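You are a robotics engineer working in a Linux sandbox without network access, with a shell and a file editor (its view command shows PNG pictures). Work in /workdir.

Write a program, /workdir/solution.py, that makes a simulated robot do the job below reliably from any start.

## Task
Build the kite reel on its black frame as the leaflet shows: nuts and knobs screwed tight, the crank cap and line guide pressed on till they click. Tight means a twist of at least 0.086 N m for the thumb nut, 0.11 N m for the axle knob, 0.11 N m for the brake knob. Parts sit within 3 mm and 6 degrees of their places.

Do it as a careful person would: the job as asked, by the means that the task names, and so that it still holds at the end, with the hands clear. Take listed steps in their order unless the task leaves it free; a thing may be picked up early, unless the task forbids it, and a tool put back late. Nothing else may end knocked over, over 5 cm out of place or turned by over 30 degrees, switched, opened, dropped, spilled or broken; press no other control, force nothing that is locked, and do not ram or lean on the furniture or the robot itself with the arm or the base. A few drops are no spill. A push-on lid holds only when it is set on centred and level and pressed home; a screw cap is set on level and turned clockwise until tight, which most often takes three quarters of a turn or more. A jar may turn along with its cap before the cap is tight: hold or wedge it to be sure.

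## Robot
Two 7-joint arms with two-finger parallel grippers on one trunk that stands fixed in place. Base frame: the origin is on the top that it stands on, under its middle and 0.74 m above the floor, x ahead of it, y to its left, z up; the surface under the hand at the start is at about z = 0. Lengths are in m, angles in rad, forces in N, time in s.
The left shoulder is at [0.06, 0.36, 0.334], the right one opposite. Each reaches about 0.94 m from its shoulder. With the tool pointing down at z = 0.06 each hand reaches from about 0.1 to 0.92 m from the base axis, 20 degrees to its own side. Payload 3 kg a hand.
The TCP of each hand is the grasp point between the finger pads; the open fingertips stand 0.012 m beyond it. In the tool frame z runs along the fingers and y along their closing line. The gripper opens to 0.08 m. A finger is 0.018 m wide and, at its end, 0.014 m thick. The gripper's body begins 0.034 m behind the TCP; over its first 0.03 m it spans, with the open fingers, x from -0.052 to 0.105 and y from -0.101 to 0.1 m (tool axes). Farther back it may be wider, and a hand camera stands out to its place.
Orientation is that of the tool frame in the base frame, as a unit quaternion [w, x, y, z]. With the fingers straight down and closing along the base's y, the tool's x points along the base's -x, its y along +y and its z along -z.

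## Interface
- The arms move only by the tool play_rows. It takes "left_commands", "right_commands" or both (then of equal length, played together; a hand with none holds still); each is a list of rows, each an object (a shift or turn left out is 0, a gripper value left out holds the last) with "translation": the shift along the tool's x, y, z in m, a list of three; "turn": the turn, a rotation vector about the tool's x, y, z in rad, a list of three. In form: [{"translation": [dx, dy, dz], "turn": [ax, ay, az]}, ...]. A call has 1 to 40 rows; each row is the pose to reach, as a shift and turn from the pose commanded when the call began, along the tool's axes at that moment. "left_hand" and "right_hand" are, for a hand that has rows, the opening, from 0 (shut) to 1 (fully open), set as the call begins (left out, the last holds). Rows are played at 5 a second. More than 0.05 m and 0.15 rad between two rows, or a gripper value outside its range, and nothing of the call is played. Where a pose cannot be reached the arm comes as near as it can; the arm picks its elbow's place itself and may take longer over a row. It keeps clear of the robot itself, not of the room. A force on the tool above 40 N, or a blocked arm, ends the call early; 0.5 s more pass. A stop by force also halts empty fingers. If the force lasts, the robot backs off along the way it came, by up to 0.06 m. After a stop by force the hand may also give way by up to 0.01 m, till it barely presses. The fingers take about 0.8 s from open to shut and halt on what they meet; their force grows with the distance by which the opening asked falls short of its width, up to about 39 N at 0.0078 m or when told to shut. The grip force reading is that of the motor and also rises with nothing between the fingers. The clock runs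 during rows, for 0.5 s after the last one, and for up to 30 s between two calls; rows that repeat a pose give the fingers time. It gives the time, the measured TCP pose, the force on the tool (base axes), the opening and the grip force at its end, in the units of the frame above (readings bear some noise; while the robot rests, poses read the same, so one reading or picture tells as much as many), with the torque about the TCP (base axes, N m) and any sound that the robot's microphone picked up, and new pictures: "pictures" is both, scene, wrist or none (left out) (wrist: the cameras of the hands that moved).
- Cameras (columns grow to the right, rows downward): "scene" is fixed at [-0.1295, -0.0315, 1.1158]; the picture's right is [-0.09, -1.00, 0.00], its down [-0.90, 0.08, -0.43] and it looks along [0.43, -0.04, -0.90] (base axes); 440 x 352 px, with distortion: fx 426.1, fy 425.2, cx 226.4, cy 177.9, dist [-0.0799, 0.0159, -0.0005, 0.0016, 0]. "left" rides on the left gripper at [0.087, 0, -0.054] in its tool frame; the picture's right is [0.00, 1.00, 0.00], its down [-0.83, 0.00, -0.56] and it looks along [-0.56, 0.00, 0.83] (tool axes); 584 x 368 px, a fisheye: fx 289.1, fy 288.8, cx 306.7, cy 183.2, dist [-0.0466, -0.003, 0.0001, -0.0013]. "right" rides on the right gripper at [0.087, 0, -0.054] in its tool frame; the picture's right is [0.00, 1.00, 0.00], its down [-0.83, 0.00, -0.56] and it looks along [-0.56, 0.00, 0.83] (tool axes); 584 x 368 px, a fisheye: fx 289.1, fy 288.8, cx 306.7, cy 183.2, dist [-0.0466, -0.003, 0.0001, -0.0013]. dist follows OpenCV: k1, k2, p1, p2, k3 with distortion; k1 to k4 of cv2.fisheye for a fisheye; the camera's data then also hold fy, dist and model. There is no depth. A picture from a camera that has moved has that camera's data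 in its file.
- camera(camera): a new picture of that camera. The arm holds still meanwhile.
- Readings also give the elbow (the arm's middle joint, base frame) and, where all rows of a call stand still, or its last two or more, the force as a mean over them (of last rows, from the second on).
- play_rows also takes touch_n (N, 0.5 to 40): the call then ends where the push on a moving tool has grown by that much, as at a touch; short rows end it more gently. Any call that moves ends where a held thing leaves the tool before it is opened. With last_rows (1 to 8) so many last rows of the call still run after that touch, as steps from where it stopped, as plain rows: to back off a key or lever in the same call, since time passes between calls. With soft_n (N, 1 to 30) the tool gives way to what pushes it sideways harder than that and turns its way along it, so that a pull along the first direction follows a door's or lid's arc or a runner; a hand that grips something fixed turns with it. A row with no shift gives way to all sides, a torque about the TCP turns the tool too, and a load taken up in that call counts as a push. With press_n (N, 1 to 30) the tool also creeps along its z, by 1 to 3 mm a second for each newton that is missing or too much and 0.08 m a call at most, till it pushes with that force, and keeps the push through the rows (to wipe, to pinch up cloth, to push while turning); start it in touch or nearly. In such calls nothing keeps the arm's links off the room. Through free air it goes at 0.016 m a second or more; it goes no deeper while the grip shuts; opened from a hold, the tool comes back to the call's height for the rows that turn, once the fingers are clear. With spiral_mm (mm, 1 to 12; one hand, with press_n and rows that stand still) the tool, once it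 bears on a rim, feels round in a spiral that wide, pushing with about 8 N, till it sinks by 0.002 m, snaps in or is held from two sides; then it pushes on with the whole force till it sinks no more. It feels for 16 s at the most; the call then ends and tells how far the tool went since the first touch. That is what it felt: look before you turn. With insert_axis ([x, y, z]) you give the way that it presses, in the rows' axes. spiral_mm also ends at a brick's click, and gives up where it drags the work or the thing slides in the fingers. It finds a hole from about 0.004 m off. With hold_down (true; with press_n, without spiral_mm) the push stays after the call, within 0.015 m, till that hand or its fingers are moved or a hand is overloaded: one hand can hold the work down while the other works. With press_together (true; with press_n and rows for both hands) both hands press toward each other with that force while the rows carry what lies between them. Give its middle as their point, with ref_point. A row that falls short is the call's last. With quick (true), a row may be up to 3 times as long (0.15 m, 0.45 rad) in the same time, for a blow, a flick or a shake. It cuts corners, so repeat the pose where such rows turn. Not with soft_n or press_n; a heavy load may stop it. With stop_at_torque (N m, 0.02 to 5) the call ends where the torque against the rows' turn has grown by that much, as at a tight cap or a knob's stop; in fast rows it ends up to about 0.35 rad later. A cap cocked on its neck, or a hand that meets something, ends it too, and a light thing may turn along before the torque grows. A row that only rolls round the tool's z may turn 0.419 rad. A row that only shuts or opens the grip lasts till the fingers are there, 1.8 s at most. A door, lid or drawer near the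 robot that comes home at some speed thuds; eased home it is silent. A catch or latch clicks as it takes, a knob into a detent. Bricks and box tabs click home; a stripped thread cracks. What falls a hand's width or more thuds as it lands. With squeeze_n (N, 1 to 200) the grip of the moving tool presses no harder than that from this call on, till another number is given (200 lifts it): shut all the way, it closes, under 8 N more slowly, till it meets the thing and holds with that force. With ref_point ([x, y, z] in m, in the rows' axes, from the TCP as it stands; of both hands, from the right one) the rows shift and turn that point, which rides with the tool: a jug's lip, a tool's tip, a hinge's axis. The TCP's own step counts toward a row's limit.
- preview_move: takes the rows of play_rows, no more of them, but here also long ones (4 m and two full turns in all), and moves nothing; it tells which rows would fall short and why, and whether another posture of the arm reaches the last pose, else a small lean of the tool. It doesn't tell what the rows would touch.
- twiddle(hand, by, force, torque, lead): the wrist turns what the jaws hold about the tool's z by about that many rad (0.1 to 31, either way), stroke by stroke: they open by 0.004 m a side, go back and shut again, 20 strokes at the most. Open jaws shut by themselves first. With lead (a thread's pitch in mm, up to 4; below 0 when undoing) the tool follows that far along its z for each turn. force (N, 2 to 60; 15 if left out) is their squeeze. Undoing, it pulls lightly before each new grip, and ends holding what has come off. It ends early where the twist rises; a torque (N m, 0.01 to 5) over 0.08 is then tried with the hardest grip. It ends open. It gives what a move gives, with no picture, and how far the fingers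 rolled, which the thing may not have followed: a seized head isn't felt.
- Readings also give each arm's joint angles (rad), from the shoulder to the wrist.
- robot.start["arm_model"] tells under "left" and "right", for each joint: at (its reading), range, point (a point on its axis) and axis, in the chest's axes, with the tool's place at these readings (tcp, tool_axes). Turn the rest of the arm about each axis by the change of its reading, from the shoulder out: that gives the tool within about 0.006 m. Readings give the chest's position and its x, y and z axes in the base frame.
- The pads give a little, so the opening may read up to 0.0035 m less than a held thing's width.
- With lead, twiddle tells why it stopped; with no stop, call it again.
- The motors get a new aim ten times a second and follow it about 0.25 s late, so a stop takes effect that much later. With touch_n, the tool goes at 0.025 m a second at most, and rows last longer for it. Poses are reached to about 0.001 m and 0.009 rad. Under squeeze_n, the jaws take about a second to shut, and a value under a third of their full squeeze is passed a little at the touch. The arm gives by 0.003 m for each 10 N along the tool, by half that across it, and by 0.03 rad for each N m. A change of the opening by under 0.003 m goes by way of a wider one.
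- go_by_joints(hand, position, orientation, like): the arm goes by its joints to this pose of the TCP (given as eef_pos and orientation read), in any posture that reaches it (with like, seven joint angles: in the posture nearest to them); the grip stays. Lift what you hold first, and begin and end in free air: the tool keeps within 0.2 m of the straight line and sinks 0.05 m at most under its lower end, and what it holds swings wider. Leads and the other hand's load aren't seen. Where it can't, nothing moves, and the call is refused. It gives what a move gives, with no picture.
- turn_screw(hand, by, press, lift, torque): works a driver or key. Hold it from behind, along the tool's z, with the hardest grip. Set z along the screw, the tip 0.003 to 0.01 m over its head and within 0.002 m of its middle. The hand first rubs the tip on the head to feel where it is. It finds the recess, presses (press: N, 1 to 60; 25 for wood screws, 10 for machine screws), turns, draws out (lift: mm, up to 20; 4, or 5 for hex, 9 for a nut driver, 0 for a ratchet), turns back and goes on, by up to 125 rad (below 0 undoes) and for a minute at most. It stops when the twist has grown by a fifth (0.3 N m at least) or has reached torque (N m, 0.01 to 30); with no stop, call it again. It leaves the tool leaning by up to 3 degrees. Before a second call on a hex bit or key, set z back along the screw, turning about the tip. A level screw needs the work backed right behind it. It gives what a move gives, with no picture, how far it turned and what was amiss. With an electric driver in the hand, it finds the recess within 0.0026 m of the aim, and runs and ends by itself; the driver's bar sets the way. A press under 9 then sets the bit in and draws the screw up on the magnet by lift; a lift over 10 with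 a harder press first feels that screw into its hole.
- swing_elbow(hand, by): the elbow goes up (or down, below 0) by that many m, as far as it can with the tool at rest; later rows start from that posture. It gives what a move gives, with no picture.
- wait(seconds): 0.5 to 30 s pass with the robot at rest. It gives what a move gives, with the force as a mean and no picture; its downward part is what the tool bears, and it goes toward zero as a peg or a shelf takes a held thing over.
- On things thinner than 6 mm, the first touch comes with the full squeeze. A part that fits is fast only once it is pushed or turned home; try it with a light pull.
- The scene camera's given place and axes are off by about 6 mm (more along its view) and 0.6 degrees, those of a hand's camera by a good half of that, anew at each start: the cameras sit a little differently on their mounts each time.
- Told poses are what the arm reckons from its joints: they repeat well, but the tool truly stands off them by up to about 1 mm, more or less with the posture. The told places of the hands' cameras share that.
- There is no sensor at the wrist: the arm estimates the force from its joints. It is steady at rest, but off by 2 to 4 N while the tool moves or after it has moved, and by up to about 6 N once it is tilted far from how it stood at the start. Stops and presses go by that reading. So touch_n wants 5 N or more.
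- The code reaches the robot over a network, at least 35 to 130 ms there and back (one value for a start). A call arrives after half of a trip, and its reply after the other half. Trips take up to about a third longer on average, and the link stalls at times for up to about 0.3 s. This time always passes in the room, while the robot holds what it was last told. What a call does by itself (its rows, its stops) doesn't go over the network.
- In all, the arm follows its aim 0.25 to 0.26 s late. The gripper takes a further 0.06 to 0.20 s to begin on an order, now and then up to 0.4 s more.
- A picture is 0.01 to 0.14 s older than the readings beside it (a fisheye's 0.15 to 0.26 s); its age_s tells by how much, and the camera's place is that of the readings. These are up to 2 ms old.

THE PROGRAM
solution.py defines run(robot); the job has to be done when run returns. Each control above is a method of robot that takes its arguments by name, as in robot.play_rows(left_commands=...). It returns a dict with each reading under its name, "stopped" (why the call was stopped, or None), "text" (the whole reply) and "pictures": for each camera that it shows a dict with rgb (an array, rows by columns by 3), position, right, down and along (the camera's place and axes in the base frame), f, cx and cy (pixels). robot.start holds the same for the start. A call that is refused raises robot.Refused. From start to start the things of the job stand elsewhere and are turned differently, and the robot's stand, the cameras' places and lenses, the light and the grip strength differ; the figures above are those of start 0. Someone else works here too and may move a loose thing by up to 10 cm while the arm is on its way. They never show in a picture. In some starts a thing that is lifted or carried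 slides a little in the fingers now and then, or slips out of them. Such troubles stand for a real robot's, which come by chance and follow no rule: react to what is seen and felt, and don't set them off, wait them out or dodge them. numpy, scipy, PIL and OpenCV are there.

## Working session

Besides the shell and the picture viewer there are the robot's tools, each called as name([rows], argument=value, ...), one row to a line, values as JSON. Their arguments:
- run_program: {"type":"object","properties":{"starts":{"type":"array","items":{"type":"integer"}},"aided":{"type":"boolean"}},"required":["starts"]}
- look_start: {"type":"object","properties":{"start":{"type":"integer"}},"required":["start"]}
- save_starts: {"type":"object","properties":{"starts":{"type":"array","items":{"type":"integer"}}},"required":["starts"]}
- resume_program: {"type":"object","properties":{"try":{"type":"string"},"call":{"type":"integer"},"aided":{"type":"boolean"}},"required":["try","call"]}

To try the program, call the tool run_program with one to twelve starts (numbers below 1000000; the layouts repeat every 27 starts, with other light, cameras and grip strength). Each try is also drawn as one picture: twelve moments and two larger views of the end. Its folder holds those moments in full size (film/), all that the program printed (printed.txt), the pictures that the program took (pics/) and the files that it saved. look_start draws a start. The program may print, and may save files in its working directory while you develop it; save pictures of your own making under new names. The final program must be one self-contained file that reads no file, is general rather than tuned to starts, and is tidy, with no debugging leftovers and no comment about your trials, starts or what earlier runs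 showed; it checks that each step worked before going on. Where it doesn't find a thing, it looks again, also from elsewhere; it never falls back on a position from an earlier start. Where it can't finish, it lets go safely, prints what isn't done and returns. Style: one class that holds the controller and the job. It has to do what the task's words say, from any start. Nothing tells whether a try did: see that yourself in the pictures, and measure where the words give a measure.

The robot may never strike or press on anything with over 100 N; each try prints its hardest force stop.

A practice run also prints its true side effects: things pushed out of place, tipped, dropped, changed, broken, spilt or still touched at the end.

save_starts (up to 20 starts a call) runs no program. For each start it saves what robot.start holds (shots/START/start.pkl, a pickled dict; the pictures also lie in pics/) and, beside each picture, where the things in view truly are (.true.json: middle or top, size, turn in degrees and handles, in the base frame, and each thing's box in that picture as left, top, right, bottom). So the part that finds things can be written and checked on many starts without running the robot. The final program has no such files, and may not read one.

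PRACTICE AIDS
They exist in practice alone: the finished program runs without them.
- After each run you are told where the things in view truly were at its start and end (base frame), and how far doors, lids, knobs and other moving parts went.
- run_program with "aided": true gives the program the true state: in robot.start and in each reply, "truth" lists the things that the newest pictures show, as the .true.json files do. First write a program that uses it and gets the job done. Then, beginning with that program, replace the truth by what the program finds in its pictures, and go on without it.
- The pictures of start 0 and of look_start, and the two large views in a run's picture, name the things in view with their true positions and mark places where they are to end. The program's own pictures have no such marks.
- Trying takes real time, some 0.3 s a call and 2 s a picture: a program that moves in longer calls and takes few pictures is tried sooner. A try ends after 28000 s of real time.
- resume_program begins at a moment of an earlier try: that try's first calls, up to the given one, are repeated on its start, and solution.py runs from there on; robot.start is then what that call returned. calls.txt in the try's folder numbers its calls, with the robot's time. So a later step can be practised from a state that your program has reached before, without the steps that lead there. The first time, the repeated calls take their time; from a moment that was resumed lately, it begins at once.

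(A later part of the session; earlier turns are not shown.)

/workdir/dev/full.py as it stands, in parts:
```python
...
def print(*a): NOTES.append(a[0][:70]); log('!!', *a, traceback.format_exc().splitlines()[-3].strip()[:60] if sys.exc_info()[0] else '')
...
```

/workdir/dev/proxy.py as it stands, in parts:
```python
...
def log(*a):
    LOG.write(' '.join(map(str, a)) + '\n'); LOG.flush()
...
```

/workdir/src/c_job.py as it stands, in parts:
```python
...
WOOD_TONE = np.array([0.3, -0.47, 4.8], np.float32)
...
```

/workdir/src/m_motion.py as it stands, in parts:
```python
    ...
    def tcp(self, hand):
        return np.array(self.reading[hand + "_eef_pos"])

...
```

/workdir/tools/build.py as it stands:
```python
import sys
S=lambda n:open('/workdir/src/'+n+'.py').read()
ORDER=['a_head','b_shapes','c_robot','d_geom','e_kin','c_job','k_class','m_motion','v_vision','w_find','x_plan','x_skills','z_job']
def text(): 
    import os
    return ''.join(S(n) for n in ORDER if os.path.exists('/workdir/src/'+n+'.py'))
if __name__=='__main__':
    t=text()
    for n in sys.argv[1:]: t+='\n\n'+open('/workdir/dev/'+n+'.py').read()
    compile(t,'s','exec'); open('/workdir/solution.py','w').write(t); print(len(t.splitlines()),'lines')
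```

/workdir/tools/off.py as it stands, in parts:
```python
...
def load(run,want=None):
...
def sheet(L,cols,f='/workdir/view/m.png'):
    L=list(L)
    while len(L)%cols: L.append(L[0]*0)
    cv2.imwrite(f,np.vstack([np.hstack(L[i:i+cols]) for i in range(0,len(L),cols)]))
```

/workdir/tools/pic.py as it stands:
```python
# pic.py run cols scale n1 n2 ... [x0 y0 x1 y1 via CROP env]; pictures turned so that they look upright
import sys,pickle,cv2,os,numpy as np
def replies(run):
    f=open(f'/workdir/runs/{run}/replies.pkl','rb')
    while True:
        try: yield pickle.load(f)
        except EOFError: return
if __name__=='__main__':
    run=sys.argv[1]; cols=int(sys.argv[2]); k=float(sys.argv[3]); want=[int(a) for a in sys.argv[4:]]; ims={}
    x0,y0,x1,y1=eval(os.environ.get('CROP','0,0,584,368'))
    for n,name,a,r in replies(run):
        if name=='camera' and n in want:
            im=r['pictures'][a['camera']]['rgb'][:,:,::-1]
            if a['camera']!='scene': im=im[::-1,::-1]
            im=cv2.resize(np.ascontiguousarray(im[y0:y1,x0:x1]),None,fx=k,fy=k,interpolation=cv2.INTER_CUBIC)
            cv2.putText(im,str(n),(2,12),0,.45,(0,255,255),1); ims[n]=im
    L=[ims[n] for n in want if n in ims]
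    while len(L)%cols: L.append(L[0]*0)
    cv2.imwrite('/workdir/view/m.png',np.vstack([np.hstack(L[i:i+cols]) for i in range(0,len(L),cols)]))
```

```bash
cd /workdir/tools; export OMP_NUM_THREADS=1; (timeout 560 python3 geo.py 0 1 2 3 4 5 6 7 8 9 12 13 > g1.txt 2>&1 &) ; timeout 560 python3 geo.py 14 15 16 17 19 21 22 23 24 25 26 18 > g2.txt 2>&1; sleep 5; cat g1.txt g2.txt | cut -c1-330
```

```text
0 [ 0.34 -0.06] bearing(0.50,-0.06)r+0.00 c0.0 ->(0.46,0.00) crank grip(0.24,-0.06)l+0.00 c0.3 ->(0.18,-0.04) line guide(0.23,-0.11)l+0.00 c0.1 ->(0.20,-0.12) [22s]
1 [ 0.34 -0.06] line guide(0.44,-0.06)r+0.00 c0.1 ->(0.44,-0.16) thumb nut(0.08,-0.23)l+0.42 c3.0 ->(0.22,-0.16) axle knob(0.19,-0.41)l+0.42 c2.9 ->(0.22,-0.18) crank cap(0.20,0.30)r+0.35 c2.4 ->(0.28,0.14) [67s]
2 [ 0.34 -0.16] bearing(0.27,-0.19)l+0.00 c0.0 ->(0.20,-0.14) crank cap(0.26,-0.12)l+0.00 c1.2 ->(0.42,0.00) crank cap(0.26,-0.13)l+0.00 c0.1 ->(0.24,0.02) crank flange(0.34,-0.45)l+0.42 c1.8 ->(0.36,0.14) dear brake knob(0.31,-0.61)r+0.00 c4.3 line guide(0.08,-0.06)l-0.80 c4.2 ->(0.18,-0.16) [39s]
3 [ 0.34 -0.06] line guide(0.24,-0.13)l+0.20 c1.1 ->(0.22,-0.16) brake knob(0.29,-0.49)r-0.35 c2.0 ->(0.46,-0.24) [24s]
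4 [ 0.34 -0.06] crank grip(0.24,-0.06)l+0.00 c0.1 ->(0.42,0.04) crank flange(0.32,-0.40)l+0.20 c0.9 ->(0.38,0.18) line guide(0.22,0.31)r+0.42 c2.5 ->(0.28,0.16) [21s]
5 [0.34 0.24] crank grip(0.41,0.21)r+0.00 c0.1 ->(0.42,0.16) thumb nut(0.46,0.25)r+0.00 c0.1 ->(0.48,0.18) crank cap(0.41,0.27)r+0.00 c0.1 ->(0.22,0.04) spacer(0.23,0.52)l-0.50 c2.5 ->(0.48,0.12) dear studded flange(0.36,0.45)l+0.00 c6.9 line guide(0.39,0.60)l+0.00 c0.1 ->(0.44,0.10) [35s]
6 [ 0.34 -0.06] thumb nut(0.25,-0.09)l+0.00 c0.1 ->(0.18,-0.04) brake knob(0.39,-0.09)l+0.00 c0.2 ->(0.44,-0.16) bearing(0.13,0.24)r+0.35 c2.3 ->(0.22,0.16) bearing(0.03,-0.25)l-0.80 c9.9S ->(0.36,0.14) line guide(0.18,-0.12)l-0.20 c1.3 ->(0.18,-0.10) [70s]
7 [ 0.34 -0.11] bearing(0.26,-0.15)l+0.00 c0.0 ->(0.18,-0.16) thumb nut(0.40,-0.17)l+0.00 c0.1 ->(0.44,-0.22) line guide(0.46,-0.05)l+0.00 c0.0 ->(0.44,0.02) thumb nut(0.17,-0.28)l+0.42 c3.0 ->(0.22,-0.18) [39s]
8 [0.34 0.14] thumb nut(0.29,0.12)r+0.00 c1.3 ->(0.20,0.12) studded flange(0.34,0.40)r+0.20 c2.4 ->(0.52,-0.36) thumb nut(0.12,-0.24)l+0.35 c2.2 ->(0.22,-0.10) [35s]
9 [0.34 0.14] line guide(0.41,0.11)r+0.00 c1.5 ->(0.44,-0.02) studded flange(0.19,0.53)l-0.50 c5.6 ->(0.58,0.60) crank cap(0.24,0.39)r-0.50 c2.5 ->(0.30,0.34) [24s]
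12 [0.34 0.04] thumb nut(0.28,0.00)l+0.00 c0.3 ->(0.44,-0.06) thumb nut(0.28,-0.05)l+0.00 c1.1 ->(0.24,-0.06) brake knob(0.41,0.03)l+0.00 c0.1 ->(0.42,0.22) crank cap(0.23,0.05)r+0.00 c0.4 ->(0.18,0.08) line guide(0.24,0.00)l+0.00 c0.1 ->(0.22,0.00) spool(0.22,0.52)l-0.50 c2.5 ->(0.42,0.46) [34s]
13 [ 0.34 -0.16] line guide(0.44,-0.09)l-0.35 c2.0 ->(0.24,0.04) brake knob(0.12,-0.46)r-1.00 c4.6 ->(0.34,0.06) [27s]
14 [0.28 0.19] bearing(0.21,0.11)r+0.00 c1.2 ->(0.18,0.06) crank grip(0.20,0.15)r+0.00 c0.0 ->(0.20,0.00) crank cap(0.36,0.29)r+0.00 c0.4 ->(0.30,0.36) studded flange(0.21,0.49)l-0.50 c6.0 ->(0.48,-0.18) crank flange(0.14,-0.21)l+0.00 c0.8 ->(0.46,-0.20) axle knob(0.30,-0.20)l+0.00 c0.1 ->(0.40,0.02) [31s]
15 [0.34 0.04] line guide(0.41,-0.03)l+0.00 c0.3 ->(0.20,-0.02) [16s]
16 [0.28 0.09] bearing(0.19,0.03)r+0.00 c0.2 ->(0.38,-0.04) spacer(0.18,0.50)l-0.90 c4.2 ->(0.44,0.44) [33s]
17 [0.34 0.04] bearing(0.42,-0.04)l+0.00 c0.1 ->(0.20,0.00) bearing(0.41,0.00)r+0.00 c0.0 ->(0.48,-0.16) line guide(0.45,-0.08)l+0.00 c0.1 ->(0.44,-0.06) crank cap(0.24,0.07)r+0.00 c0.2 ->(0.18,0.08) spool(0.23,0.46)l-0.70 c3.0 ->(0.42,0.46) axle knob(0.21,-0.35)l+0.20 c1.7 ->(0.22,-0.12) [52s]
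19 [ 0.34 -0.01] bearing(0.43,0.07)r+0.00 c0.0 ->(0.20,0.00) thumb nut(0.27,-0.03)l+0.00 c0.2 ->(0.24,-0.14) thumb nut(0.43,-0.11)l+0.00 c1.0 ->(0.24,-0.20) thumb nut(0.19,-0.52)r-0.60 c2.8 ->(0.44,-0.28) crank cap(0.10,0.03)r+0.42 c3.3 ->(0.18,0.00) [71s]
21 [0.34 0.04] crank grip(0.25,0.04)r+0.00 c0.1 ->(0.18,0.02) axle knob(0.28,-0.04)r+0.00 c1.2 ->(0.60,-0.18) bearing(0.19,-0.32)l+0.35 c2.6 ->(0.22,-0.10) brake knob(0.30,-0.46)l+0.35 c1.5 ->(0.32,-0.28) [42s]
22 [0.34 0.14] bearing(0.45,0.15)r+0.00 c0.1 ->(0.42,0.02) dear studded flange(0.38,0.38)l+0.00 c4.2 bearing(0.06,0.51)l-0.90 c3.6 ->(0.44,0.28) [22s]
23 [0.34 0.14] dear spacer(0.33,0.48)l+0.00 c4.1 crank grip(0.23,0.48)l-0.60 c2.8 ->(0.44,0.28) crank cap(0.23,0.42)l-0.70 c3.1 ->(0.24,0.04) line guide(0.27,-0.03)r+0.00 c0.3 ->(0.22,0.00) [34s]
24 [ 0.34 -0.06] thumb nut(0.43,-0.15)l+0.00 c0.1 ->(0.20,-0.14) [13s]
25 [ 0.34 -0.06] thumb nut(0.40,-0.16)l+0.00 c0.7 ->(0.46,-0.20) axle knob(0.41,-0.11)l+0.00 c0.1 ->(0.46,-0.12) line guide(0.46,0.01)l+0.00 c0.1 ->(0.46,0.08) spool(0.23,0.44)l-0.80 c3.1 ->(0.42,0.22) bearing(0.34,-0.40)l+0.20 c0.9 ->(0.44,-0.28) thumb nut(0.25,-0.43)l+0.20 c1.5 ->(0.46,-0.22) thumb nut(0.18,-0.54)r-0.60 c2.8 -
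26 [0.34 0.24] bearing(0.27,0.40)r-0.35 c2.7 ->(0.22,0.10) crank grip(0.40,0.22)r+0.00 c0.1 ->(0.44,0.04) thumb nut(0.41,0.17)r+0.00 c0.3 ->(0.42,0.10) dear studded flange(0.41,0.48)l+0.00 c4.7 bearing(0.20,0.48)l-0.70 c3.1 ->(0.22,0.02) crank cap(0.11,0.67)l-0.20 c1.6 ->(0.44,0.10) [34s]
18 [ 0.23 -0.01] bearing(0.13,-0.07)l+0.00 c0.6 ->(0.36,0.14) bearing(0.17,-0.09)l+0.00 c1.0 ->(0.34,-0.22) crank grip(0.18,-0.01)l+0.00 c0.4 ->(0.34,0.06) crank cap(0.14,0.03)r+0.00 c0.9 ->(0.18,0.16) spacer(0.07,0.24)r-0.80 c10.7S ->(0.46,0.28) spool(0.22,0.43)r-0.60 c3.1 ->(0.34,0.32) thumb nut(0.05,-0.24)r-1.00 c5.9 ->(0.26,
```

```bash
cd /workdir; cat dev/conf.py; grep -c FAIL tools/g1.txt tools/g2.txt; python3 tools/build.py proxy full; rm -rf src_034; cp -r src src_034
```

```text
RESUME, MAX_SETBACKS = None, 7
tools/g1.txt:0
tools/g2.txt:0
2048 lines
```

run_program(starts=[99,103,100,86,90,94,106,87], aided=true)

```text
start 99: the program ran to its end; ended at 780 s after 377 calls; force stops 1, the hardest at 40 N; side effects: none; picture: runs/034_start99/film.png
truly, at the start (base frame, m): reel spacer middle [0.065, 0.241, 0.005], turned -22.0 degrees; studded flange middle [0.277, 0.241, 0.022], turned -95.0 degrees; line spool middle [0.221, 0.429, 0.013], turned 46.0 degrees; crank flange middle [0.26, -0.32, 0.023], turned -120.0 degrees; ball bearing middle [0.13, -0.068, 0.004], turned 62.0 degrees; ball bearing middle [0.174, -0.088, 0.004], turned 98.0 degrees; crank grip middle [0.176, -0.015, 0.017], turned 126.0 degrees; thumb nut middle [0.442, -0.282, 0.009], turned -95.0 degrees; thumb nut middle [0.071, -0.093, 0.009], turned -163.0 degrees; thumb nut middle [0.052, -0.244, 0.009], turned -18.0 degrees; brake knob middle [0.336, -0.147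, 0.011], turned 38.0 degrees; line guide middle [0.032, 0.154, 0.02], turned -5.0 degrees; leaflet middle [0.511, -0.006, 0.133], turned -92.0 degrees; reel frame middle [0.235, -0.057, 0.048], turned -90.0 degrees
truly, at the end (base frame, m): reel spacer middle [0.065, 0.241, 0.005], turned -22.0 degrees; studded flange middle [0.277, 0.241, 0.022], turned -95.0 degrees; line spool middle [0.221, 0.429, 0.013], turned 46.0 degrees; crank flange middle [0.26, -0.32, 0.023], turned -120.0 degrees; ball bearing middle [0.361, 0.139, 0.004], turned -59.0 degrees; ball bearing middle [0.32, -0.219, 0.004], turned 137.0 degrees; crank grip middle [0.34, 0.059, 0.017], turned 6.0 degrees; thumb nut middle [0.442, -0.282, 0.009], turned -95.0 degrees; thumb nut middle [0.071, -0.093, 0.009], turned -163.0 degrees; thumb nut middle [0.052, -0.244, 0.009], turned -18.0 degrees; axle knob middle [0.126, -0.479, 0.01], turned -90.0 degrees; brake knob middle [0.336, -0.147, 0.011], turned 38.0 degrees; crank cap middle [0.18, 0.161, 0.006], turned -58.0 degrees; line guide middle [0.032, 0.154, 0.02], turned -5.0 degrees
ended at step 0 #374 t780 r697 ['Trying again: the left arm finds no way to its goal.', 'Trying again: the right hand was stopped on its way.', 'Giving up: dev limit. Not done: spacer, studded flange, bearing, spool']

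start 103: the program ran to its end; ended at 3273 s after 2311 calls; force stops 0; side effects: none; picture: runs/034_start103/film.png
truly, at the start (base frame, m): reel spacer middle [0.4, 0.174, 0.005], turned 50.0 degrees; studded flange middle [0.377, 0.378, 0.022], turned -98.0 degrees; line spool middle [0.313, 0.584, 0.013], turned -155.0 degrees; crank flange middle [0.164, 0.012, 0.023], turned -110.0 degrees; ball bearing middle [0.448, 0.155, 0.004], turned 65.0 degrees; crank grip middle [0.14, 0.221, 0.017], turned 23.0 degrees; thumb nut middle [0.232, -0.145, 0.009], turned -93.0 degrees; thumb nut middle [0.426, -0.128, 0.009], turned 74.0 degrees; thumb nut middle [0.265, -0.402, 0.009], turned 78.0 degrees; axle knob middle [0.113, -0.191, 0.01], turned 168.0 degrees; brake knob middle [0.46, -0.076, 0.011], turned -97.0 degrees; crank cap middle [0.52, 0.557, 0.006], turned -125.0 degrees; line guide middle [0.176, 0.135, 0.02], turned -29.0 degrees; leaflet middle [0.606, 0.217, 0.133], turned -94.0 degrees; reel frame middle [0.335, 0.093, 0.048], turned -90.0 degrees
truly, at the end (base frame, m): studded flange middle [0.336, 0.141, 0.052], turned -91.0 degrees; crank flange middle [0.335, 0.14, 0.083], turned -91.0 degrees; crank grip middle [0.278, 0.141, 0.081], turned -72.0 degrees; thumb nut middle [0.316, 0.107, 0.072], turned -129.0 degrees; thumb nut middle [0.376, 0.14, 0.072], turned 165.0 degrees; thumb nut middle [0.316, 0.176, 0.072], turned -176.0 degrees; axle knob middle [0.335, 0.14, 0.088], turned 168.0 degrees; brake knob middle [0.335, 0.054, 0.077], turned -22.0 degrees; crank cap middle [0.277, 0.141, 0.105], turned -50.0 degrees; line guide middle [0.335, 0.232, 0.04], turned -90.0 degrees
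ended at step 13 #2294 t3273 r3137 ['Trying again: the left arm finds no way to its goal.', 'Trying again: the left arm finds no way to its goal.', 'The reel is built.']

start 100: the program ran to its end; ended at 5337 s after 3527 calls; force stops 0; side effects: none; picture: runs/034_start100/film.png
truly, at the start (base frame, m): reel spacer middle [0.389, -0.086, 0.005], turned -163.0 degrees; studded flange middle [0.349, 0.22, 0.022], turned -106.0 degrees; line spool middle [0.382, 0.503, 0.013], turned -49.0 degrees; crank flange middle [0.354, -0.316, 0.023], turned -3.0 degrees; ball bearing middle [0.435, 0.068, 0.004], turned 32.0 degrees; ball bearing middle [0.404, -0.187, 0.004], turned 14.0 degrees; crank grip middle [0.364, 0.35, 0.017], turned 85.0 degrees; thumb nut middle [0.274, -0.028, 0.009], turned -38.0 degrees; thumb nut middle [0.433, -0.109, 0.009], turned 104.0 degrees; axle knob middle [0.196, -0.077, 0.01], turned 173.0 degrees; brake knob middle [0.505, -0.391, 0.011], turned -78.0 degrees; crank cap middle [0.096, 0.025, 0.006], turned 87.0 degrees; line guide middle [0.183, -0.168, 0.02], turned -143.0 degrees; leaflet middle [0.575, 0.005, 0.133], turned -92.0 degrees; reel frame middle [0.335, -0.057, 0.048], turned -90.0 degrees
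truly, at the end (base frame, m): studded flange middle [0.336, -0.01, 0.052], turned -91.0 degrees; line spool middle [0.335, -0.012, 0.047], turned 83.0 degrees; crank flange middle [0.335, -0.01, 0.083], turned -92.0 degrees; crank grip middle [0.278, -0.009, 0.081], turned 74.0 degrees; thumb nut middle [0.317, 0.025, 0.072], turned -174.0 degrees; thumb nut middle [0.376, -0.011, 0.072], turned 94.0 degrees; thumb nut middle [0.315, -0.044, 0.072], turned 122.0 degrees; axle knob middle [0.335, -0.01, 0.088], turned 86.0 degrees; brake knob middle [0.335, -0.096, 0.077], turned 58.0 degrees; crank cap middle [0.277, -0.008, 0.105], turned 67.0 degrees; line guide middle [0.335, 0.082, 0.04], turned -90.0 degrees
ended at step 13 #3526 t5337 r4103 ['Trying again: the thumb nut is not on its stud 2.', 'Trying again: the thumb nut does not stay upright.', 'The reel is built.']

start 86: the program ran to its end; ended at 2730 s after 1823 calls; force stops 0; side effects: none; picture: runs/034_start86/film.png
truly, at the start (base frame, m): reel spacer middle [0.235, 0.515, 0.005], turned 108.0 degrees; studded flange middle [0.362, 0.449, 0.022], turned -3.0 degrees; line spool middle [0.137, 0.67, 0.013], turned -5.0 degrees; crank flange middle [0.413, -0.09, 0.023], turned -114.0 degrees; ball bearing middle [0.265, 0.117, 0.004], turned -19.0 degrees; ball bearing middle [0.202, 0.194, 0.004], turned -87.0 degrees; crank grip middle [0.409, 0.209, 0.017], turned -72.0 degrees; thumb nut middle [0.463, 0.246, 0.009], turned 93.0 degrees; thumb nut middle [0.307, -0.228, 0.009], turned 118.0 degrees; thumb nut middle [0.418, 0.089, 0.009], turned 118.0 degrees; axle knob middle [0.173, 0.125, 0.01], turned 95.0 degrees; brake knob middle [0.111, -0.165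, 0.011], turned -146.0 degrees; crank cap middle [0.409, 0.267, 0.006], turned 103.0 degrees; line guide middle [0.39, 0.599, 0.02], turned -157.0 degrees; leaflet middle [0.621, 0.271, 0.133], turned -86.0 degrees; reel frame middle [0.335, 0.193, 0.048], turned -90.0 degrees
truly, at the end (base frame, m): studded flange middle [0.335, 0.24, 0.052], turned 29.0 degrees; line spool middle [0.337, 0.24, 0.047], turned -2.0 degrees; crank flange middle [0.335, 0.24, 0.083], turned -90.0 degrees; crank grip middle [0.276, 0.24, 0.081], turned 132.0 degrees; thumb nut middle [0.375, 0.24, 0.072], turned -86.0 degrees; thumb nut middle [0.315, 0.275, 0.072], turned -127.0 degrees; thumb nut middle [0.314, 0.206, 0.072], turned -21.0 degrees; axle knob middle [0.335, 0.24, 0.088], turned -132.0 degrees; brake knob middle [0.335, 0.154, 0.077], turned -116.0 degrees; crank cap middle [0.277, 0.24, 0.105], turned 173.0 degrees; line guide middle [0.335, 0.332, 0.04], turned 90.0 degrees
ended at step 13 #1821 t2730 r2809 ['The reel is built.']

start 90: the program ran to its end; ended at 539 s after 347 calls; force stops 0; side effects: none; picture: runs/034_start90/film.png
truly, at the start (base frame, m): reel spacer middle [0.273, 0.076, 0.005], turned 79.0 degrees; studded flange middle [0.186, 0.525, 0.022], turned 57.0 degrees; line spool middle [0.391, 0.602, 0.013], turned -58.0 degrees; crank flange middle [0.49, -0.194, 0.023], turned 169.0 degrees; ball bearing middle [0.153, 0.073, 0.004], turned -57.0 degrees; ball bearing middle [0.207, -0.104, 0.004], turned -59.0 degrees; crank grip middle [0.435, 0.234, 0.017], turned -32.0 degrees; thumb nut middle [0.195, 0.124, 0.009], turned -14.0 degrees; thumb nut middle [0.142, 0.025, 0.009], turned -170.0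 degrees; thumb nut middle [0.377, -0.359, 0.009], turned 15.0 degrees; axle knob middle [0.256, -0.169, 0.01], turned -59.0 degrees; brake knob middle [0.232, -0.261, 0.011], turned 66.0 degrees; crank cap middle [0.243, 0.388, 0.006], turned -122.0 degrees; line guide middle [0.408, 0.108, 0.02], turned -10.0 degrees; leaflet middle [0.603, 0.253, 0.133], turned -95.0 degrees; reel frame middle [0.335, 0.093, 0.048], turned -90.0 degrees
truly, at the end (base frame, m): reel spacer middle [0.273, 0.076, 0.005], turned 79.0 degrees; studded flange middle [0.186, 0.525, 0.022], turned 57.0 degrees; line spool middle [0.391, 0.602, 0.013], turned -58.0 degrees; crank flange middle [0.49, -0.194, 0.023], turned 169.0 degrees; ball bearing middle [0.153, 0.073, 0.004], turned -57.0 degrees; ball bearing middle [0.207, -0.104, 0.004], turned -59.0 degrees; crank grip middle [0.435, 0.234, 0.017], turned -32.0 degrees; thumb nut middle [0.195, 0.124, 0.009], turned -14.0 degrees; thumb nut middle [0.142, 0.025, 0.009], turned -170.0 degrees; thumb nut middle [0.377, -0.359, 0.009], turned 15.0 degrees; axle knob middle [0.256, -0.169, 0.01], turned -59.0 degrees; brake knob middle [0.232, -0.261, 0.011], turned 66.0 degrees; crank cap middle [0.243, 0.388, 0.006], turned -122.0 degrees; line guide middle [0.408, 0.108, 0.02], turned -10.0 degrees
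ended at step -1 #347 t539 r348 ['Trying again: the frame is not in sight.', 'Trying again: the frame is not in sight.', 'Giving up: dev limit. Not done: spacer, studded flange, bearing, spool']

start 94: the program ran to its end; ended at 2588 s after 1804 calls; force stops 0; side effects: none; picture: runs/034_start94/film.png
truly, at the start (base frame, m): reel spacer middle [0.206, -0.261, 0.005], turned -92.0 degrees; studded flange middle [0.389, 0.047, 0.022], turned -98.0 degrees; line spool middle [0.395, 0.275, 0.013], turned 8.0 degrees; crank flange middle [0.431, -0.486, 0.023], turned 179.0 degrees; ball bearing middle [0.164, 0.087, 0.004], turned -51.0 degrees; ball bearing middle [0.369, -0.599, 0.004], turned -118.0 degrees; crank grip middle [0.238, 0.149, 0.017], turned -54.0 degrees; thumb nut middle [0.402, -0.275, 0.009], turned 12.0 degrees; thumb nut middle [0.311, -0.614, 0.009], turned -60.0 degrees; thumb nut middle [0.161, -0.156, 0.009], turned 17.0 degrees; axle knob middle [0.421, -0.593, 0.01], turned -81.0 degrees; brake knob middle [0.122, -0.46, 0.011], turned -130.0 degrees; crank cap middle [0.068, 0.19, 0.006], turned -150.0 degrees; line guide middle [0.44, -0.089, 0.02], turned 39.0 degrees; leaflet middle [0.594, -0.079, 0.133], turned -88.0 degrees; reel frame middle [0.335, -0.207, 0.048], turned -90.0 degrees
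truly, at the end (base frame, m): studded flange middle [0.335, -0.16, 0.052], turned 28.0 degrees; crank flange middle [0.335, -0.16, 0.083], turned -91.0 degrees; crank grip middle [0.278, -0.159, 0.081], turned -35.0 degrees; thumb nut middle [0.375, -0.162, 0.072], turned -168.0 degrees; thumb nut middle [0.316, -0.125, 0.072], turned 19.0 degrees; thumb nut middle [0.314, -0.194, 0.072], turned 43.0 degrees; axle knob middle [0.335, -0.16, 0.088], turned -47.0 degrees; brake knob middle [0.335, -0.246, 0.077], turned -103.0 degrees; crank cap middle [0.277, -0.159, 0.105], turned -134.0 degrees; line guide middle [0.335, -0.068, 0.04], turned -90.0 degrees
ended at step 13 #1804 t2588 r2786 ['Trying again: the brake knob does not get tight.', 'The reel is built.']

start 106: the program ran to its end; ended at 2545 s after 1853 calls; force stops 0; side effects: none; picture: runs/034_start106/film.png
truly, at the start (base frame, m): reel spacer middle [0.416, 0.008, 0.005], turned -145.0 degrees; studded flange middle [0.397, 0.211, 0.022], turned -89.0 degrees; crank flange middle [0.477, -0.421, 0.023], turned 75.0 degrees; ball bearing middle [0.341, -0.396, 0.004], turned 111.0 degrees; crank grip middle [0.194, -0.151, 0.017], turned 94.0 degrees; thumb nut middle [0.254, -0.428, 0.009], turned -161.0 degrees; thumb nut middle [0.397, -0.162, 0.009], turned 166.0 degrees; thumb nut middle [0.178, -0.54, 0.009], turned 82.0 degrees; axle knob middle [0.412, -0.113, 0.01], turned -108.0 degrees; brake knob middle [0.279, -0.339, 0.011], turned 169.0 degrees; line guide middle [0.459, 0.006, 0.02], turned -159.0 degrees; leaflet middle [0.64, -0.059, 0.133], turned -87.0 degrees; reel frame middle [0.335, -0.107, 0.048], turned -90.0 degrees
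truly, at the end (base frame, m): studded flange middle [0.336, -0.06, 0.052], turned 30.0 degrees; line spool middle [0.335, -0.06, 0.047], turned 103.0 degrees; crank flange middle [0.335, -0.06, 0.083], turned -91.0 degrees; crank grip middle [0.278, -0.06, 0.081], turned 111.0 degrees; thumb nut middle [0.376, -0.06, 0.072], turned -97.0 degrees; thumb nut middle [0.316, -0.095, 0.072], turned -176.0 degrees; thumb nut middle [0.316, -0.025, 0.072], turned -88.0 degrees; axle knob middle [0.335, -0.06, 0.088], turned 12.0 degrees; brake knob middle [0.335, -0.146, 0.077], turned 94.0 degrees; crank cap middle [0.277, -0.059, 0.105], turned -88.0 degrees; line guide middle [0.335, 0.032, 0.04], turned 90.0 degrees
ended at step 13 #1852 t2545 r2631 ['Trying again: the thumb nut is not screwed down.', 'The reel is built.']

start 87: the program ran to its end; ended at 698 s after 391 calls; force stops 0; side effects: none; picture: runs/034_start87/film.png
truly, at the start (base frame, m): reel spacer middle [0.138, 0.069, 0.005], turned 111.0 degrees; studded flange middle [0.326, 0.168, 0.022], turned -90.0 degrees; line spool middle [0.401, 0.379, 0.013], turned -52.0 degrees; crank flange middle [0.356, -0.381, 0.023], turned -2.0 degrees; ball bearing middle [0.132, 0.242, 0.004], turned 100.0 degrees; ball bearing middle [0.03, -0.247, 0.004], turned -147.0 degrees; crank grip middle [0.281, 0.305, 0.017], turned 67.0 degrees; thumb nut middle [0.249, -0.086, 0.009], turned 38.0 degrees; thumb nut middle [0.217, -0.326, 0.009], turned 83.0 degrees; thumb nut middle [0.469, -0.43, 0.009], turned 48.0 degrees; axle knob middle [0.447, -0.525, 0.01], turned 43.0 degrees; brake knob middle [0.393, -0.085, 0.011], turned 71.0 degrees; crank cap middle [0.132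, 0.2, 0.006], turned 106.0 degrees; line guide middle [0.183, -0.125, 0.02], turned 129.0 degrees; leaflet middle [0.612, -0.074, 0.133], turned -84.0 degrees; reel frame middle [0.335, -0.107, 0.048], turned -90.0 degrees
truly, at the end (base frame, m): studded flange middle [0.335, -0.06, 0.052], turned -50.0 degrees; line spool middle [0.401, 0.379, 0.013], turned -52.0 degrees; crank flange middle [0.356, -0.381, 0.023], turned -2.0 degrees; ball bearing middle [0.426, 0.076, 0.004], turned -136.0 degrees; ball bearing middle [0.03, -0.247, 0.004], turned -147.0 degrees; crank grip middle [0.281, 0.305, 0.017], turned 67.0 degrees; thumb nut middle [0.18, -0.04, 0.009], turned 52.0 degrees; thumb nut middle [0.217, -0.326, 0.009], turned 83.0 degrees; thumb nut middle [0.469, -0.43, 0.009], turned 48.0 degrees; axle knob middle [0.447, -0.525, 0.01], turned 43.0 degrees; brake knob middle [0.441, -0.161, 0.011], turned 82.0 degrees; crank cap middle [0.132, 0.2, 0.006], turned 106.0 degrees; line guide middle [0.183, -0.125, 0.02], turned 129.0 degrees
ended at step 2 #391 t698 r634 ['Trying again: the left arm finds no way to its goal.', 'Trying again: the left arm finds no way to its goal.', 'Giving up: dev limit. Not done: bearing, spool, crank flange, bearing,']
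```

```bash
cd /workdir/runs; for s in 99 87; do echo "=== $s"; grep -v "^    fit\|in hand" 034_start$s/log.txt | tail -n 48 | cut -c1-270; done
```

```text
=== 99
 pick bearing [173.51 -88.44   0.     0.  ] left yaw -150 lean 0.0 open 0.029 #184 t288 r255
   #205 play_rows {'touch_n': 10} [173.8 -88.6  13.8] F [-0.3, -0.6, -0.1] T [0.02, 0.01, -0.02] w 0.0294 
  held [173.61 -88.48   0.     0.  ] ([0.174, -0.088, 0.004], 98.0) offset [-0.02  0.   14.82] seen 0.0 w 0.0202 #208 t326 r274
 put aside #208 t326 r274
   #220 play_rows {'touch_n': 6} [ 320.  -219.7   13.4] F [0.5, 0.2, 0.1] T [0.08, 0.2, 0.13] w 0.0202 stopped in row 8 (left hand): TOUCH
 pick crank grip [176.43 -15.78  -0.     0.  ] left yaw 150 lean 0.0 open 0.034 #224 t354 r301
   #238 play_rows {'touch_n': 10} [176.  -15.4  29.2] F [0.2, -0.3, -0.3] T [0.0, 0.05, 0.13] w 0.0343 
  held [175.48 -15.16   0.     0.  ] ([0.176, -0.015, 0.017], 126.0) offset [-0.63  0.   29.96] seen 0.0 w 0.018 #241 t378 r316
 put aside #241 t378 r316
   #247 play_rows {'touch_n': 6} [340.   58.9  28.8] F [0.5, -0.4, -0.5] T [0.0, 0.05, 0.13] w 0.018 stopped in row 8 (left hand): the force on the tool passed its limit at 40 N (the readings are from after the stop); the commanded pose is now the measured one
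saved 0 251
== step 0 spacer #251 t394 r335
 search spacer #251 t394 r335
 pick spacer [ 65.07 240.06   0.     0.  ] right yaw 75 lean 0.42 open 0.08 #263 t419 r370
   #274 play_rows {} [ 89.2 232.5  92. ] F [-0.2, 0.0, -0.2] T [-0.07, -0.2, 0.0] w 0.0801 right hand out of reach, approached as far as the arm can: row 2 (row 2: the arm would meet the robot's body; short by 0.023 m and 0.0 rad)
!! Trying again: the right hand was stopped on its way. File "solution.py", line 1235, in reach
== step 0 spacer #275 t453 r383
 pick spacer [ 65.07 240.06   0.     0.  ] left yaw -105 lean -0.8 open 0.08 #275 t453 r404
   REFUSED go_by_joints it found no way there; nothing moved
   #286 play_rows {} [191.5 368.5 117.8] F [1.1, 0.6, -3.0] T [0.07, 0.08, 0.08] w 0.0796 left hand out of reach, approached as far as the arm can: row 4 (row 4: the arm would meet the robot's body; short by 0.015 m and 0.087 rad)
!! Trying again: the left arm finds no way to its goal. File "solution.py", line 1240, in approach
== step 0 spacer #287 t494 r420
 pick spacer [ 65.07 240.06   0.     0.  ] right yaw -105 lean -0.8 open 0.08 #287 t494 r444
   #301 play_rows {} [ 87.9 226.6  49.6] F [-1.1, 0.3, 0.5] T [-0.14, -0.39, -0.13] w 0.0801 right hand out of reach, approached as far as the arm can: row 2 (row 2: the arm would meet the robot's body; short by 0.007 m and 0.0 rad)
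!! Trying again: the right hand was stopped on its way. File "solution.py", line 1235, in reach
== step 0 spacer #302 t537 r461
 pick spacer [ 65.07 240.06   0.     0.  ] right yaw 75 lean 0.42 open 0.08 #302 t537 r490
   #315 play_rows {} [ 88.7 232.2  91.4] F [0.5, 1.4, 0.1] T [-0.2, -0.11, -0.1] w 0.0801 right hand out of reach, approached as far as the arm can: row 2 (row 2: the arm would meet the robot's body; short by 0.023 m and 0.0 rad)
!! Trying again: the right hand was stopped on its way. File "solution.py", line 1235, in reach
== step 0 spacer #316 t579 r507
 pick spacer [ 65.07 240.06   0.     0.  ] left yaw -105 lean -0.8 open 0.08 #316 t579 r536
   REFUSED go_by_joints it found no way there; nothing moved
   #327 play_rows {} [191.7 368.8 118. ] F [1.6, 0.3, -2.7] T [0.16, 0.13, 0.02] w 0.0796 left hand out of reach, approached as far as the arm can: row 4 (row 4: the arm would meet the robot's body; short by 0.015 m and 0.087 rad)
!! Trying again: the left arm finds no way to its goal. File "solution.py", line 1240, in approach
== step 0 spacer #328 t625 r551
 pick spacer [ 65.07 240.06   0.     0.  ] right yaw -105 lean -0.8 open 0.08 #328 t625 r584
   #342 play_rows {} [ 87.7 226.3  49. ] F [-2.6, 0.8, -0.7] T [-0.02, -0.33, -0.4] w 0.0801 right hand out of reach, approached as far as the arm can: row 2 (row 2: the arm would meet the robot's body; short by 0.007 m and 0.0 rad)
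!! Trying again: the right hand was stopped on its way. File "solution.py", line 1235, in reach
== step 0 spacer #343 t674 r601
 pick spacer [ 65.07 240.06   0.     0.  ] left yaw -105 lean -0.8 open 0.08 #343 t674 r630
   REFUSED go_by_joints it found no way there; nothing moved
   #354 play_rows {} [191.7 368.9 118. ] F [1.8, 0.3, -2.1] T [0.17, 0.02, 0.0] w 0.0796 left hand out of reach, approached as far as the arm can: row 4 (row 4: the arm would meet the robot's body; short by 0.015 m and 0.087 rad)
!! Trying again: the left arm finds no way to its goal. File "solution.py", line 1240, in approach
== step 0 spacer #355 t724 r648
 pick spacer [ 65.07 240.06   0.     0.  ] right yaw 75 lean 0.42 open 0.08 #355 t724 r672
   #368 play_rows {} [ 88.6 232.8  92. ] F [0.6, 0.6, -0.5] T [-0.13, -0.01, -0.19] w 0.0801 right hand out of reach, approached as far as the arm can: row 2 (row 2: the arm would meet the robot's body; short by 0.023 m and 0.0 rad)
!! Trying again: the right hand was stopped on its way. File "solution.py", line 1235, in reach
!! Giving up: dev limit. Not done: spacer, studded flange, bearing, spool, crank flange, bearing, thumb nut, thumb nut, thumb nut, axle knob, crank grip, crank cap, brake knob, line guide. if self.n_setbacks > MAX_SETBACKS: self.n_setbacks = -9; rai
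=== 87
saved 1 229
== step 1 studded flange #229 t328 r277
  post axle [0.97 0.84 0.04 0.  ] #241 t340 r286
 pick studded flange [ 327.47  167.91    0.   1050.  ] right yaw 0 lean 0.0 open 0.041 #241 t340 r286
   #255 play_rows {'touch_n': 10} [327.9 167.9  24.5] F [-0.8, 0.0, 1.5] T [0.05, -0.15, 0.11] w 0.0407 
  held [ 327.42  167.83    0.   1044.69] ([0.326, 0.168, 0.022], -90.0) offset [ 0.33  0.   24.76] seen [ 0.04  0.18 24.76] w 0.0335 #260 t364 r301
   #266 play_rows {'touch_n': 6} [336.3 -58.9  55.8] F [-1.1, 0.5, 1.3] T [-0.04, -0.12, 0.14] w 0.0335 stopped in row 23 (right hand): TOUCH
  lower to 29.0 foot 31.0
  fitted studded flange [336.44 -60.06  29.65] ([0.335, -0.06, 0.052], [0.03, 0.074], -50.0, 0) #279 t386 r318
saved 2 279
== step 2 bearing #279 t386 r318
 pick bearing [131.18 242.07   0.     0.  ] right yaw 90 lean 0.35 open 0.036 #279 t386 r330
   #290 play_rows {} [130.5 241.3  92.8] F [-1.0, 0.4, 1.2] T [-0.04, -0.09, 0.1] w 0.0356 right hand out of reach, approached as far as the arm can: row 2 (row 2: the arm would meet the robot's body; short by 0.023 m and 0.0 rad)
!! Trying again: the right hand was stopped on its way. File "solution.py", line 1235, in reach
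== step 2 bearing #291 t410 r339
 pick bearing [131.18 242.07   0.     0.  ] left yaw -60 lean -0.9 open 0.036 #291 t410 r351
   #315 play_rows {'touch_n': 10} [134.1 238.   17.2] F [-1.7, -3.3, -0.8] T [0.6, -0.16, -0.16] w 0.0357 
  held [131.73 242.12   0.     0.  ] ([0.132, 0.242, 0.004], 100.0) offset [-11.03   0.    14.98] seen 0.0 w 0.0202 #318 t458 r374
 put aside #318 t458 r374
   #325 play_rows {'touch_n': 6} [362.7 144.5  17.7] F [0.2, -0.9, -1.9] T [-0.11, 0.19, -0.24] w 0.0202 stopped in row 8 (left hand): TOUCH
  post axle [1.2  0.77 0.49 0.  ] #343 t491 r398
 pick bearing [359.74 138.81   0.     0.  ] right yaw -30 lean 0.0 open 0.036 #343 t491 r398
!! Trying again: the bearing is no longer where it was. File "solution.py", line 1365, in find_again
== step 2 bearing #356 t505 r407
 pick bearing [  30.85 -248.51    0.      0.  ] left yaw 60 lean -0.9 open 0.08 #356 t505 r429
   #365 play_rows {} [  11.6 -231.7  167. ] F [-2.0, -1.6, 0.6] T [0.06, -0.06, -0.24] w 0.08 left hand out of reach, approached as far as the arm can: row 1 (row 1: the arm would meet the robot's body; short by 0.031 m and 0.0 rad)
!! Trying again: the left arm finds no way to its goal. File "solution.py", line 1240, in approach
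== step 2 bearing #366 t547 r446
 pick bearing [  30.85 -248.51    0.      0.  ] left yaw 60 lean -0.9 open 0.08 #366 t547 r471
   #369 play_rows {} [  11.8 -231.8  167.3] F [-0.6, -1.5, -0.7] T [-0.11, -0.09, -0.35] w 0.08 left hand out of reach, approached as far as the arm can: row 1 (row 1: the arm would meet the robot's body; short by 0.031 m and 0.0 rad)
!! Trying again: the left arm finds no way to its goal. File "solution.py", line 1240, in approach
== step 2 bearing #370 t573 r479
 pick bearing [  30.85 -248.51    0.      0.  ] left yaw 60 lean -0.9 open 0.08 #370 t573 r505
   #373 play_rows {} [  11.6 -231.8  167.2] F [0.1, -1.3, -1.0] T [-0.21, 0.17, -0.28] w 0.08 left hand out of reach, approached as far as the arm can: row 1 (row 1: the arm would meet the robot's body; short by 0.031 m and 0.0 rad)
!! Trying again: the left arm finds no way to its goal. File "solution.py", line 1240, in approach
== step 2 bearing #374 t598 r512
 pick bearing [  30.85 -248.51    0.      0.  ] left yaw 60 lean -0.9 open 0.08 #374 t598 r541
   #377 play_rows {} [  11.9 -231.8  167.5] F [0.4, -1.8, 0.7] T [0.03, 0.05, -0.4] w 0.08 left hand out of reach, approached as far as the arm can: row 1 (row 1: the arm would meet the robot's body; short by 0.031 m and 0.0 rad)
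!! Trying again: the left arm finds no way to its goal. File "solution.py", line 1240, in approach
== step 2 bearing #378 t625 r549
 pick bearing [  30.85 -248.51    0.      0.  ] left yaw 60 lean -0.9 open 0.08 #378 t625 r583
   #381 play_rows {} [  11.6 -231.9  167.2] F [-0.2, -1.6, -0.5] T [-0.07, 0.08, -0.32] w 0.08 left hand out of reach, approached as far as the arm can: row 1 (row 1: the arm would meet the robot's body; short by 0.031 m and 0.0 rad)
!! Trying again: the left arm finds no way to its goal. File "solution.py", line 1240, in approach
== step 2 bearing #382 t656 r592
 pick bearing [  30.85 -248.51    0.      0.  ] left yaw 60 lean -0.9 open 0.08 #382 t656 r617
   #385 play_rows {} [  11.8 -231.7  166.8] F [0.1, -1.8, -1.1] T [-0.09, 0.15, -0.34] w 0.08 left hand out of reach, approached as far as the arm can: row 1 (row 1: the arm would meet the robot's body; short by 0.031 m and 0.0 rad)
!! Trying again: the left arm finds no way to its goal. File "solution.py", line 1240, in approach
!! Giving up: dev limit. Not done: bearing, spool, crank flange, bearing, thumb nut, thumb nut, thumb nut, axle knob, crank grip, crank cap, brake knob, line guide. if self.n_setbacks > MAX_SETBACKS: self.n_setbacks = -9; rai
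```

```bash
cd /workdir/runs; for s in 103 100 86 94 106 90; do echo "=== $s"; grep -n "^!!\|^== step\|REFUSED" 034_start$s/log.txt | grep -B1 "!!\|REF" | grep -v "^--" | cut -c1-150; done
```

```text
=== 103
29:== step 1 studded flange #201 t279 r234
39:!! Trying again: the studded flange slipped out of the fingers. File "solution.py", line 476, in after_move
151:== step 6 thumb nut #622 t804 r630
169:!! Trying again: the thumb nut is not on its stud 1. File "solution.py", line 1611, in inspect
170:== step 6 thumb nut #681 t869 r681
174:   REFUSED go_by_joints it found no way there; nothing moved
176:   REFUSED go_by_joints it found no way there; nothing moved
178:   REFUSED go_by_joints it found no way there; nothing moved
180:   REFUSED go_by_joints it found no way there; nothing moved
183:   REFUSED go_by_joints it found no way there; nothing moved
185:   REFUSED go_by_joints it found no way there; nothing moved
187:   REFUSED go_by_joints it found no way there; nothing moved
189:   REFUSED go_by_joints it found no way there; nothing moved
191:   REFUSED go_by_joints it found no way there; nothing moved
193:   REFUSED go_by_joints it found no way there; nothing moved
195:   REFUSED go_by_joints it found no way there; nothing moved
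197:   REFUSED go_by_joints it found no way there; nothing moved
199:   REFUSED go_by_joints it found no way there; nothing moved
202:   REFUSED go_by_joints it found no way there; nothing moved
217:   REFUSED go_by_joints it found no way there; nothing moved
240:!! Trying again: the thumb nut is not on its stud 1. File "solution.py", line 1611, in inspect
300:== step 8 thumb nut #1449 t2073 r1980
308:   REFUSED go_by_joints it found no way there; nothing moved
310:!! Trying again: the left arm finds no way to its goal. File "solution.py", line 1240, in approach
311:== step 8 thumb nut #1480 t2118 r2005
319:   REFUSED go_by_joints it found no way there; nothing moved
321:!! Trying again: the left arm finds no way to its goal. File "solution.py", line 1240, in approach
454:== step 13 line guide #2220 t3172 r3064
476:!! The reel is built. 
=== 100
175:== step 7 thumb nut #798 t1092 r995
193:!! Trying again: the thumb nut is not on its stud 2. File "solution.py", line 1611, in inspect
194:== step 7 thumb nut #861 t1169 r1051
241:!! Trying again: the thumb nut does not stay upright. File "solution.py", line 1789, in tidy_up
367:== step 11 crank cap #3166 t4823 r3654
375:   REFUSED go_by_joints it found no way there; nothing moved
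428:== step 13 line guide #3446 t5234 r4033
450:!! The reel is built. 
=== 86
47:== step 1 studded flange #295 t443 r349
48:   REFUSED go_by_joints it found no way there; nothing moved
59:   REFUSED go_by_joints it found no way there; nothing moved
323:== step 13 line guide #1711 t2576 r2705
350:!! The reel is built. 
=== 94
276:== step 12 brake knob #1407 t1970 r2109
304:!! Trying again: the brake knob does not get tight. File "solution.py", line 1567, in screw_tight
313:== step 13 line guide #1738 t2508 r2733
332:!! The reel is built. 
=== 106
181:== step 7 thumb nut #867 t1122 r993
185:   REFUSED go_by_joints it found no way there; nothing moved
213:== step 8 thumb nut #1074 t1436 r1419
242:!! Trying again: the thumb nut is not screwed down. File "solution.py", line 1848, in fit_part
349:== step 13 line guide #1792 t2472 r2577
368:!! The reel is built. 
=== 90
1:!! Trying again: the frame is not in sight. File "solution.py", line 839, in map_table
2:!! Trying again: the frame is not in sight. File "solution.py", line 839, in map_table
3:!! Trying again: the frame is not in sight. File "solution.py", line 839, in map_table
4:!! Trying again: the frame is not in sight. File "solution.py", line 839, in map_table
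5:!! Trying again: the frame is not in sight. File "solution.py", line 839, in map_table
6:!! Trying again: the frame is not in sight. File "solution.py", line 839, in map_table
7:!! Trying again: the frame is not in sight. File "solution.py", line 839, in map_table
8:!! Trying again: the frame is not in sight. File "solution.py", line 839, in map_table
9:!! Giving up: dev limit. Not done: spacer, studded flange, bearing, spool, crank flange, bearing, thumb nut, thumb nut, thumb nut, axle knob, crank 
```

```bash
cd /workdir; cat dev/probe.py | head -40; grep -l preview_move dev/*.py runs/*/calls.txt | head; cat tools/hits2.py | head -40
```

```text
np.set_printoptions(precision=2, suppress=True, linewidth=170)
def run(robot):
    b = ReelBuilder(robot); h = 'right'
    R = tool_axes(-1.0)
    def go(q):
        p, A = joint_frames(h, q)[6]
        try: r = robot.go_by_joints(hand=h, position=p.tolist(), orientation=np.roll(Rotation.from_matrix(A).as_quat(), 1).tolist(), like=q.tolist()); return np.abs(np.array(r['right_joint angles']) - q).max()
        except robot.Refused as e: return None
    for tgt in [(.3,.22,.17),(.3,.28,.17),(.25,.3,.17),(.36,.3,.17),(.22,.15,.17),(.3,.28,.27)]:
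        Q = postures(h, np.array(tgt), R, np.arange(-3, 2, .01)); Q = Q[np.isfinite(Q).all(1)]; Q = Q[(Q[:, 1] > 0) & (np.abs(Q[:, 4]) < 1.2)]
        out = []
        for q3 in (.6, .4, .2, .1, 0, -.2):
            q = Q[np.abs(Q[:, 2] - q3).argmin()]; e = go(q); B = arm_balls(h, q)
            out.append(f"{q[0]:.2f}/{q[2]:.1f}:{'REF' if e is None else round(e,2)} m{ball_gap(B[3:], RADII[3:], TRUNK[16:, :3], TRUNK[16:, 3]):.3f}")
        print(tgt, ' '.join(out))
runs/005_start0/calls.txt
runs/006_start0/calls.txt
runs/007_start0/calls.txt
runs/013_start0/calls.txt
from off import *
H,OK=pickle.load(open('hits.pkl','rb'))
def near(h,j,oj):
    B=arm_balls(h,j); C=np.vstack([TRUNK[:,:3],arm_balls(OTHER[h],oj)]); S=np.r_[TRUNK[:,3],RADII+ARM_MARGIN]
    D=np.linalg.norm(B[:,None]-C,axis=-1)-RADII[:,None]-S; D[:FOREARM]=9; 
    F=D[FINGERS:].min(); D[FINGERS:]=9
    T=D[:,:len(TRUNK)]; A=D[:,len(TRUNK):]
    i,k=np.unravel_index(T.argmin(),T.shape); i2,k2=np.unravel_index(A.argmin(),A.shape)
    return f'trunk {T.min()*1000:.0f} ball {i} vs {k} z{B[i,2]*1000:.0f} | arm {A.min()*1000:.0f} {i2} vs {k2} | fing {F*1000:.0f}'
for run,n,h,j,oj,why,name in H:
    p,a=joint_frames(h,j)[6]
    print(run,n,h[0],why[4:9],(p*1000).round(),round(np.degrees(tool_yaw(a))),round(np.degrees(np.arccos(-a[2,2]))),near(h,j,oj))
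```

```bash
cd /workdir/tools; cat > t6.py <<'E'
from off import *
b,V=load('034_start90',lambda k:k<70)
S=[v for v in V.values() if v.tcp[2]>0.3][:12]
cols=np.array([(160,200,230),(128,128,128),(0,0,255),(0,255,255),(0,128,255),(160,160,0),(255,0,0),(0,200,0),(20,60,100)],np.uint8)
L=[]
for v in (S[1],S[3],S[7]):
    L+=[np.clip(v.image,0,255).astype(np.uint8)[:,:,::-1],cols[v.colours]]
    logs=np.log(v.image+6); tones=np.dstack([logs[...,0]-logs[...,1],logs[...,2]-logs[...,1],logs[...,1]])
    woody=(np.abs(tones-WOOD_TONE)<[0.2,0.25,1.0]).all(-1); print(v.hand,woody.mean(),np.median(tones[woody],0))
sheet(L,2)
E
python3 t6.py
```

```text
left 0.13275666319237642 [ 0.31 -0.24  4.88]
left 0.16874348570577724 [ 0.35 -0.25  4.7 ]
right 0.5097528290649196 [ 0.31 -0.46  4.58]
```

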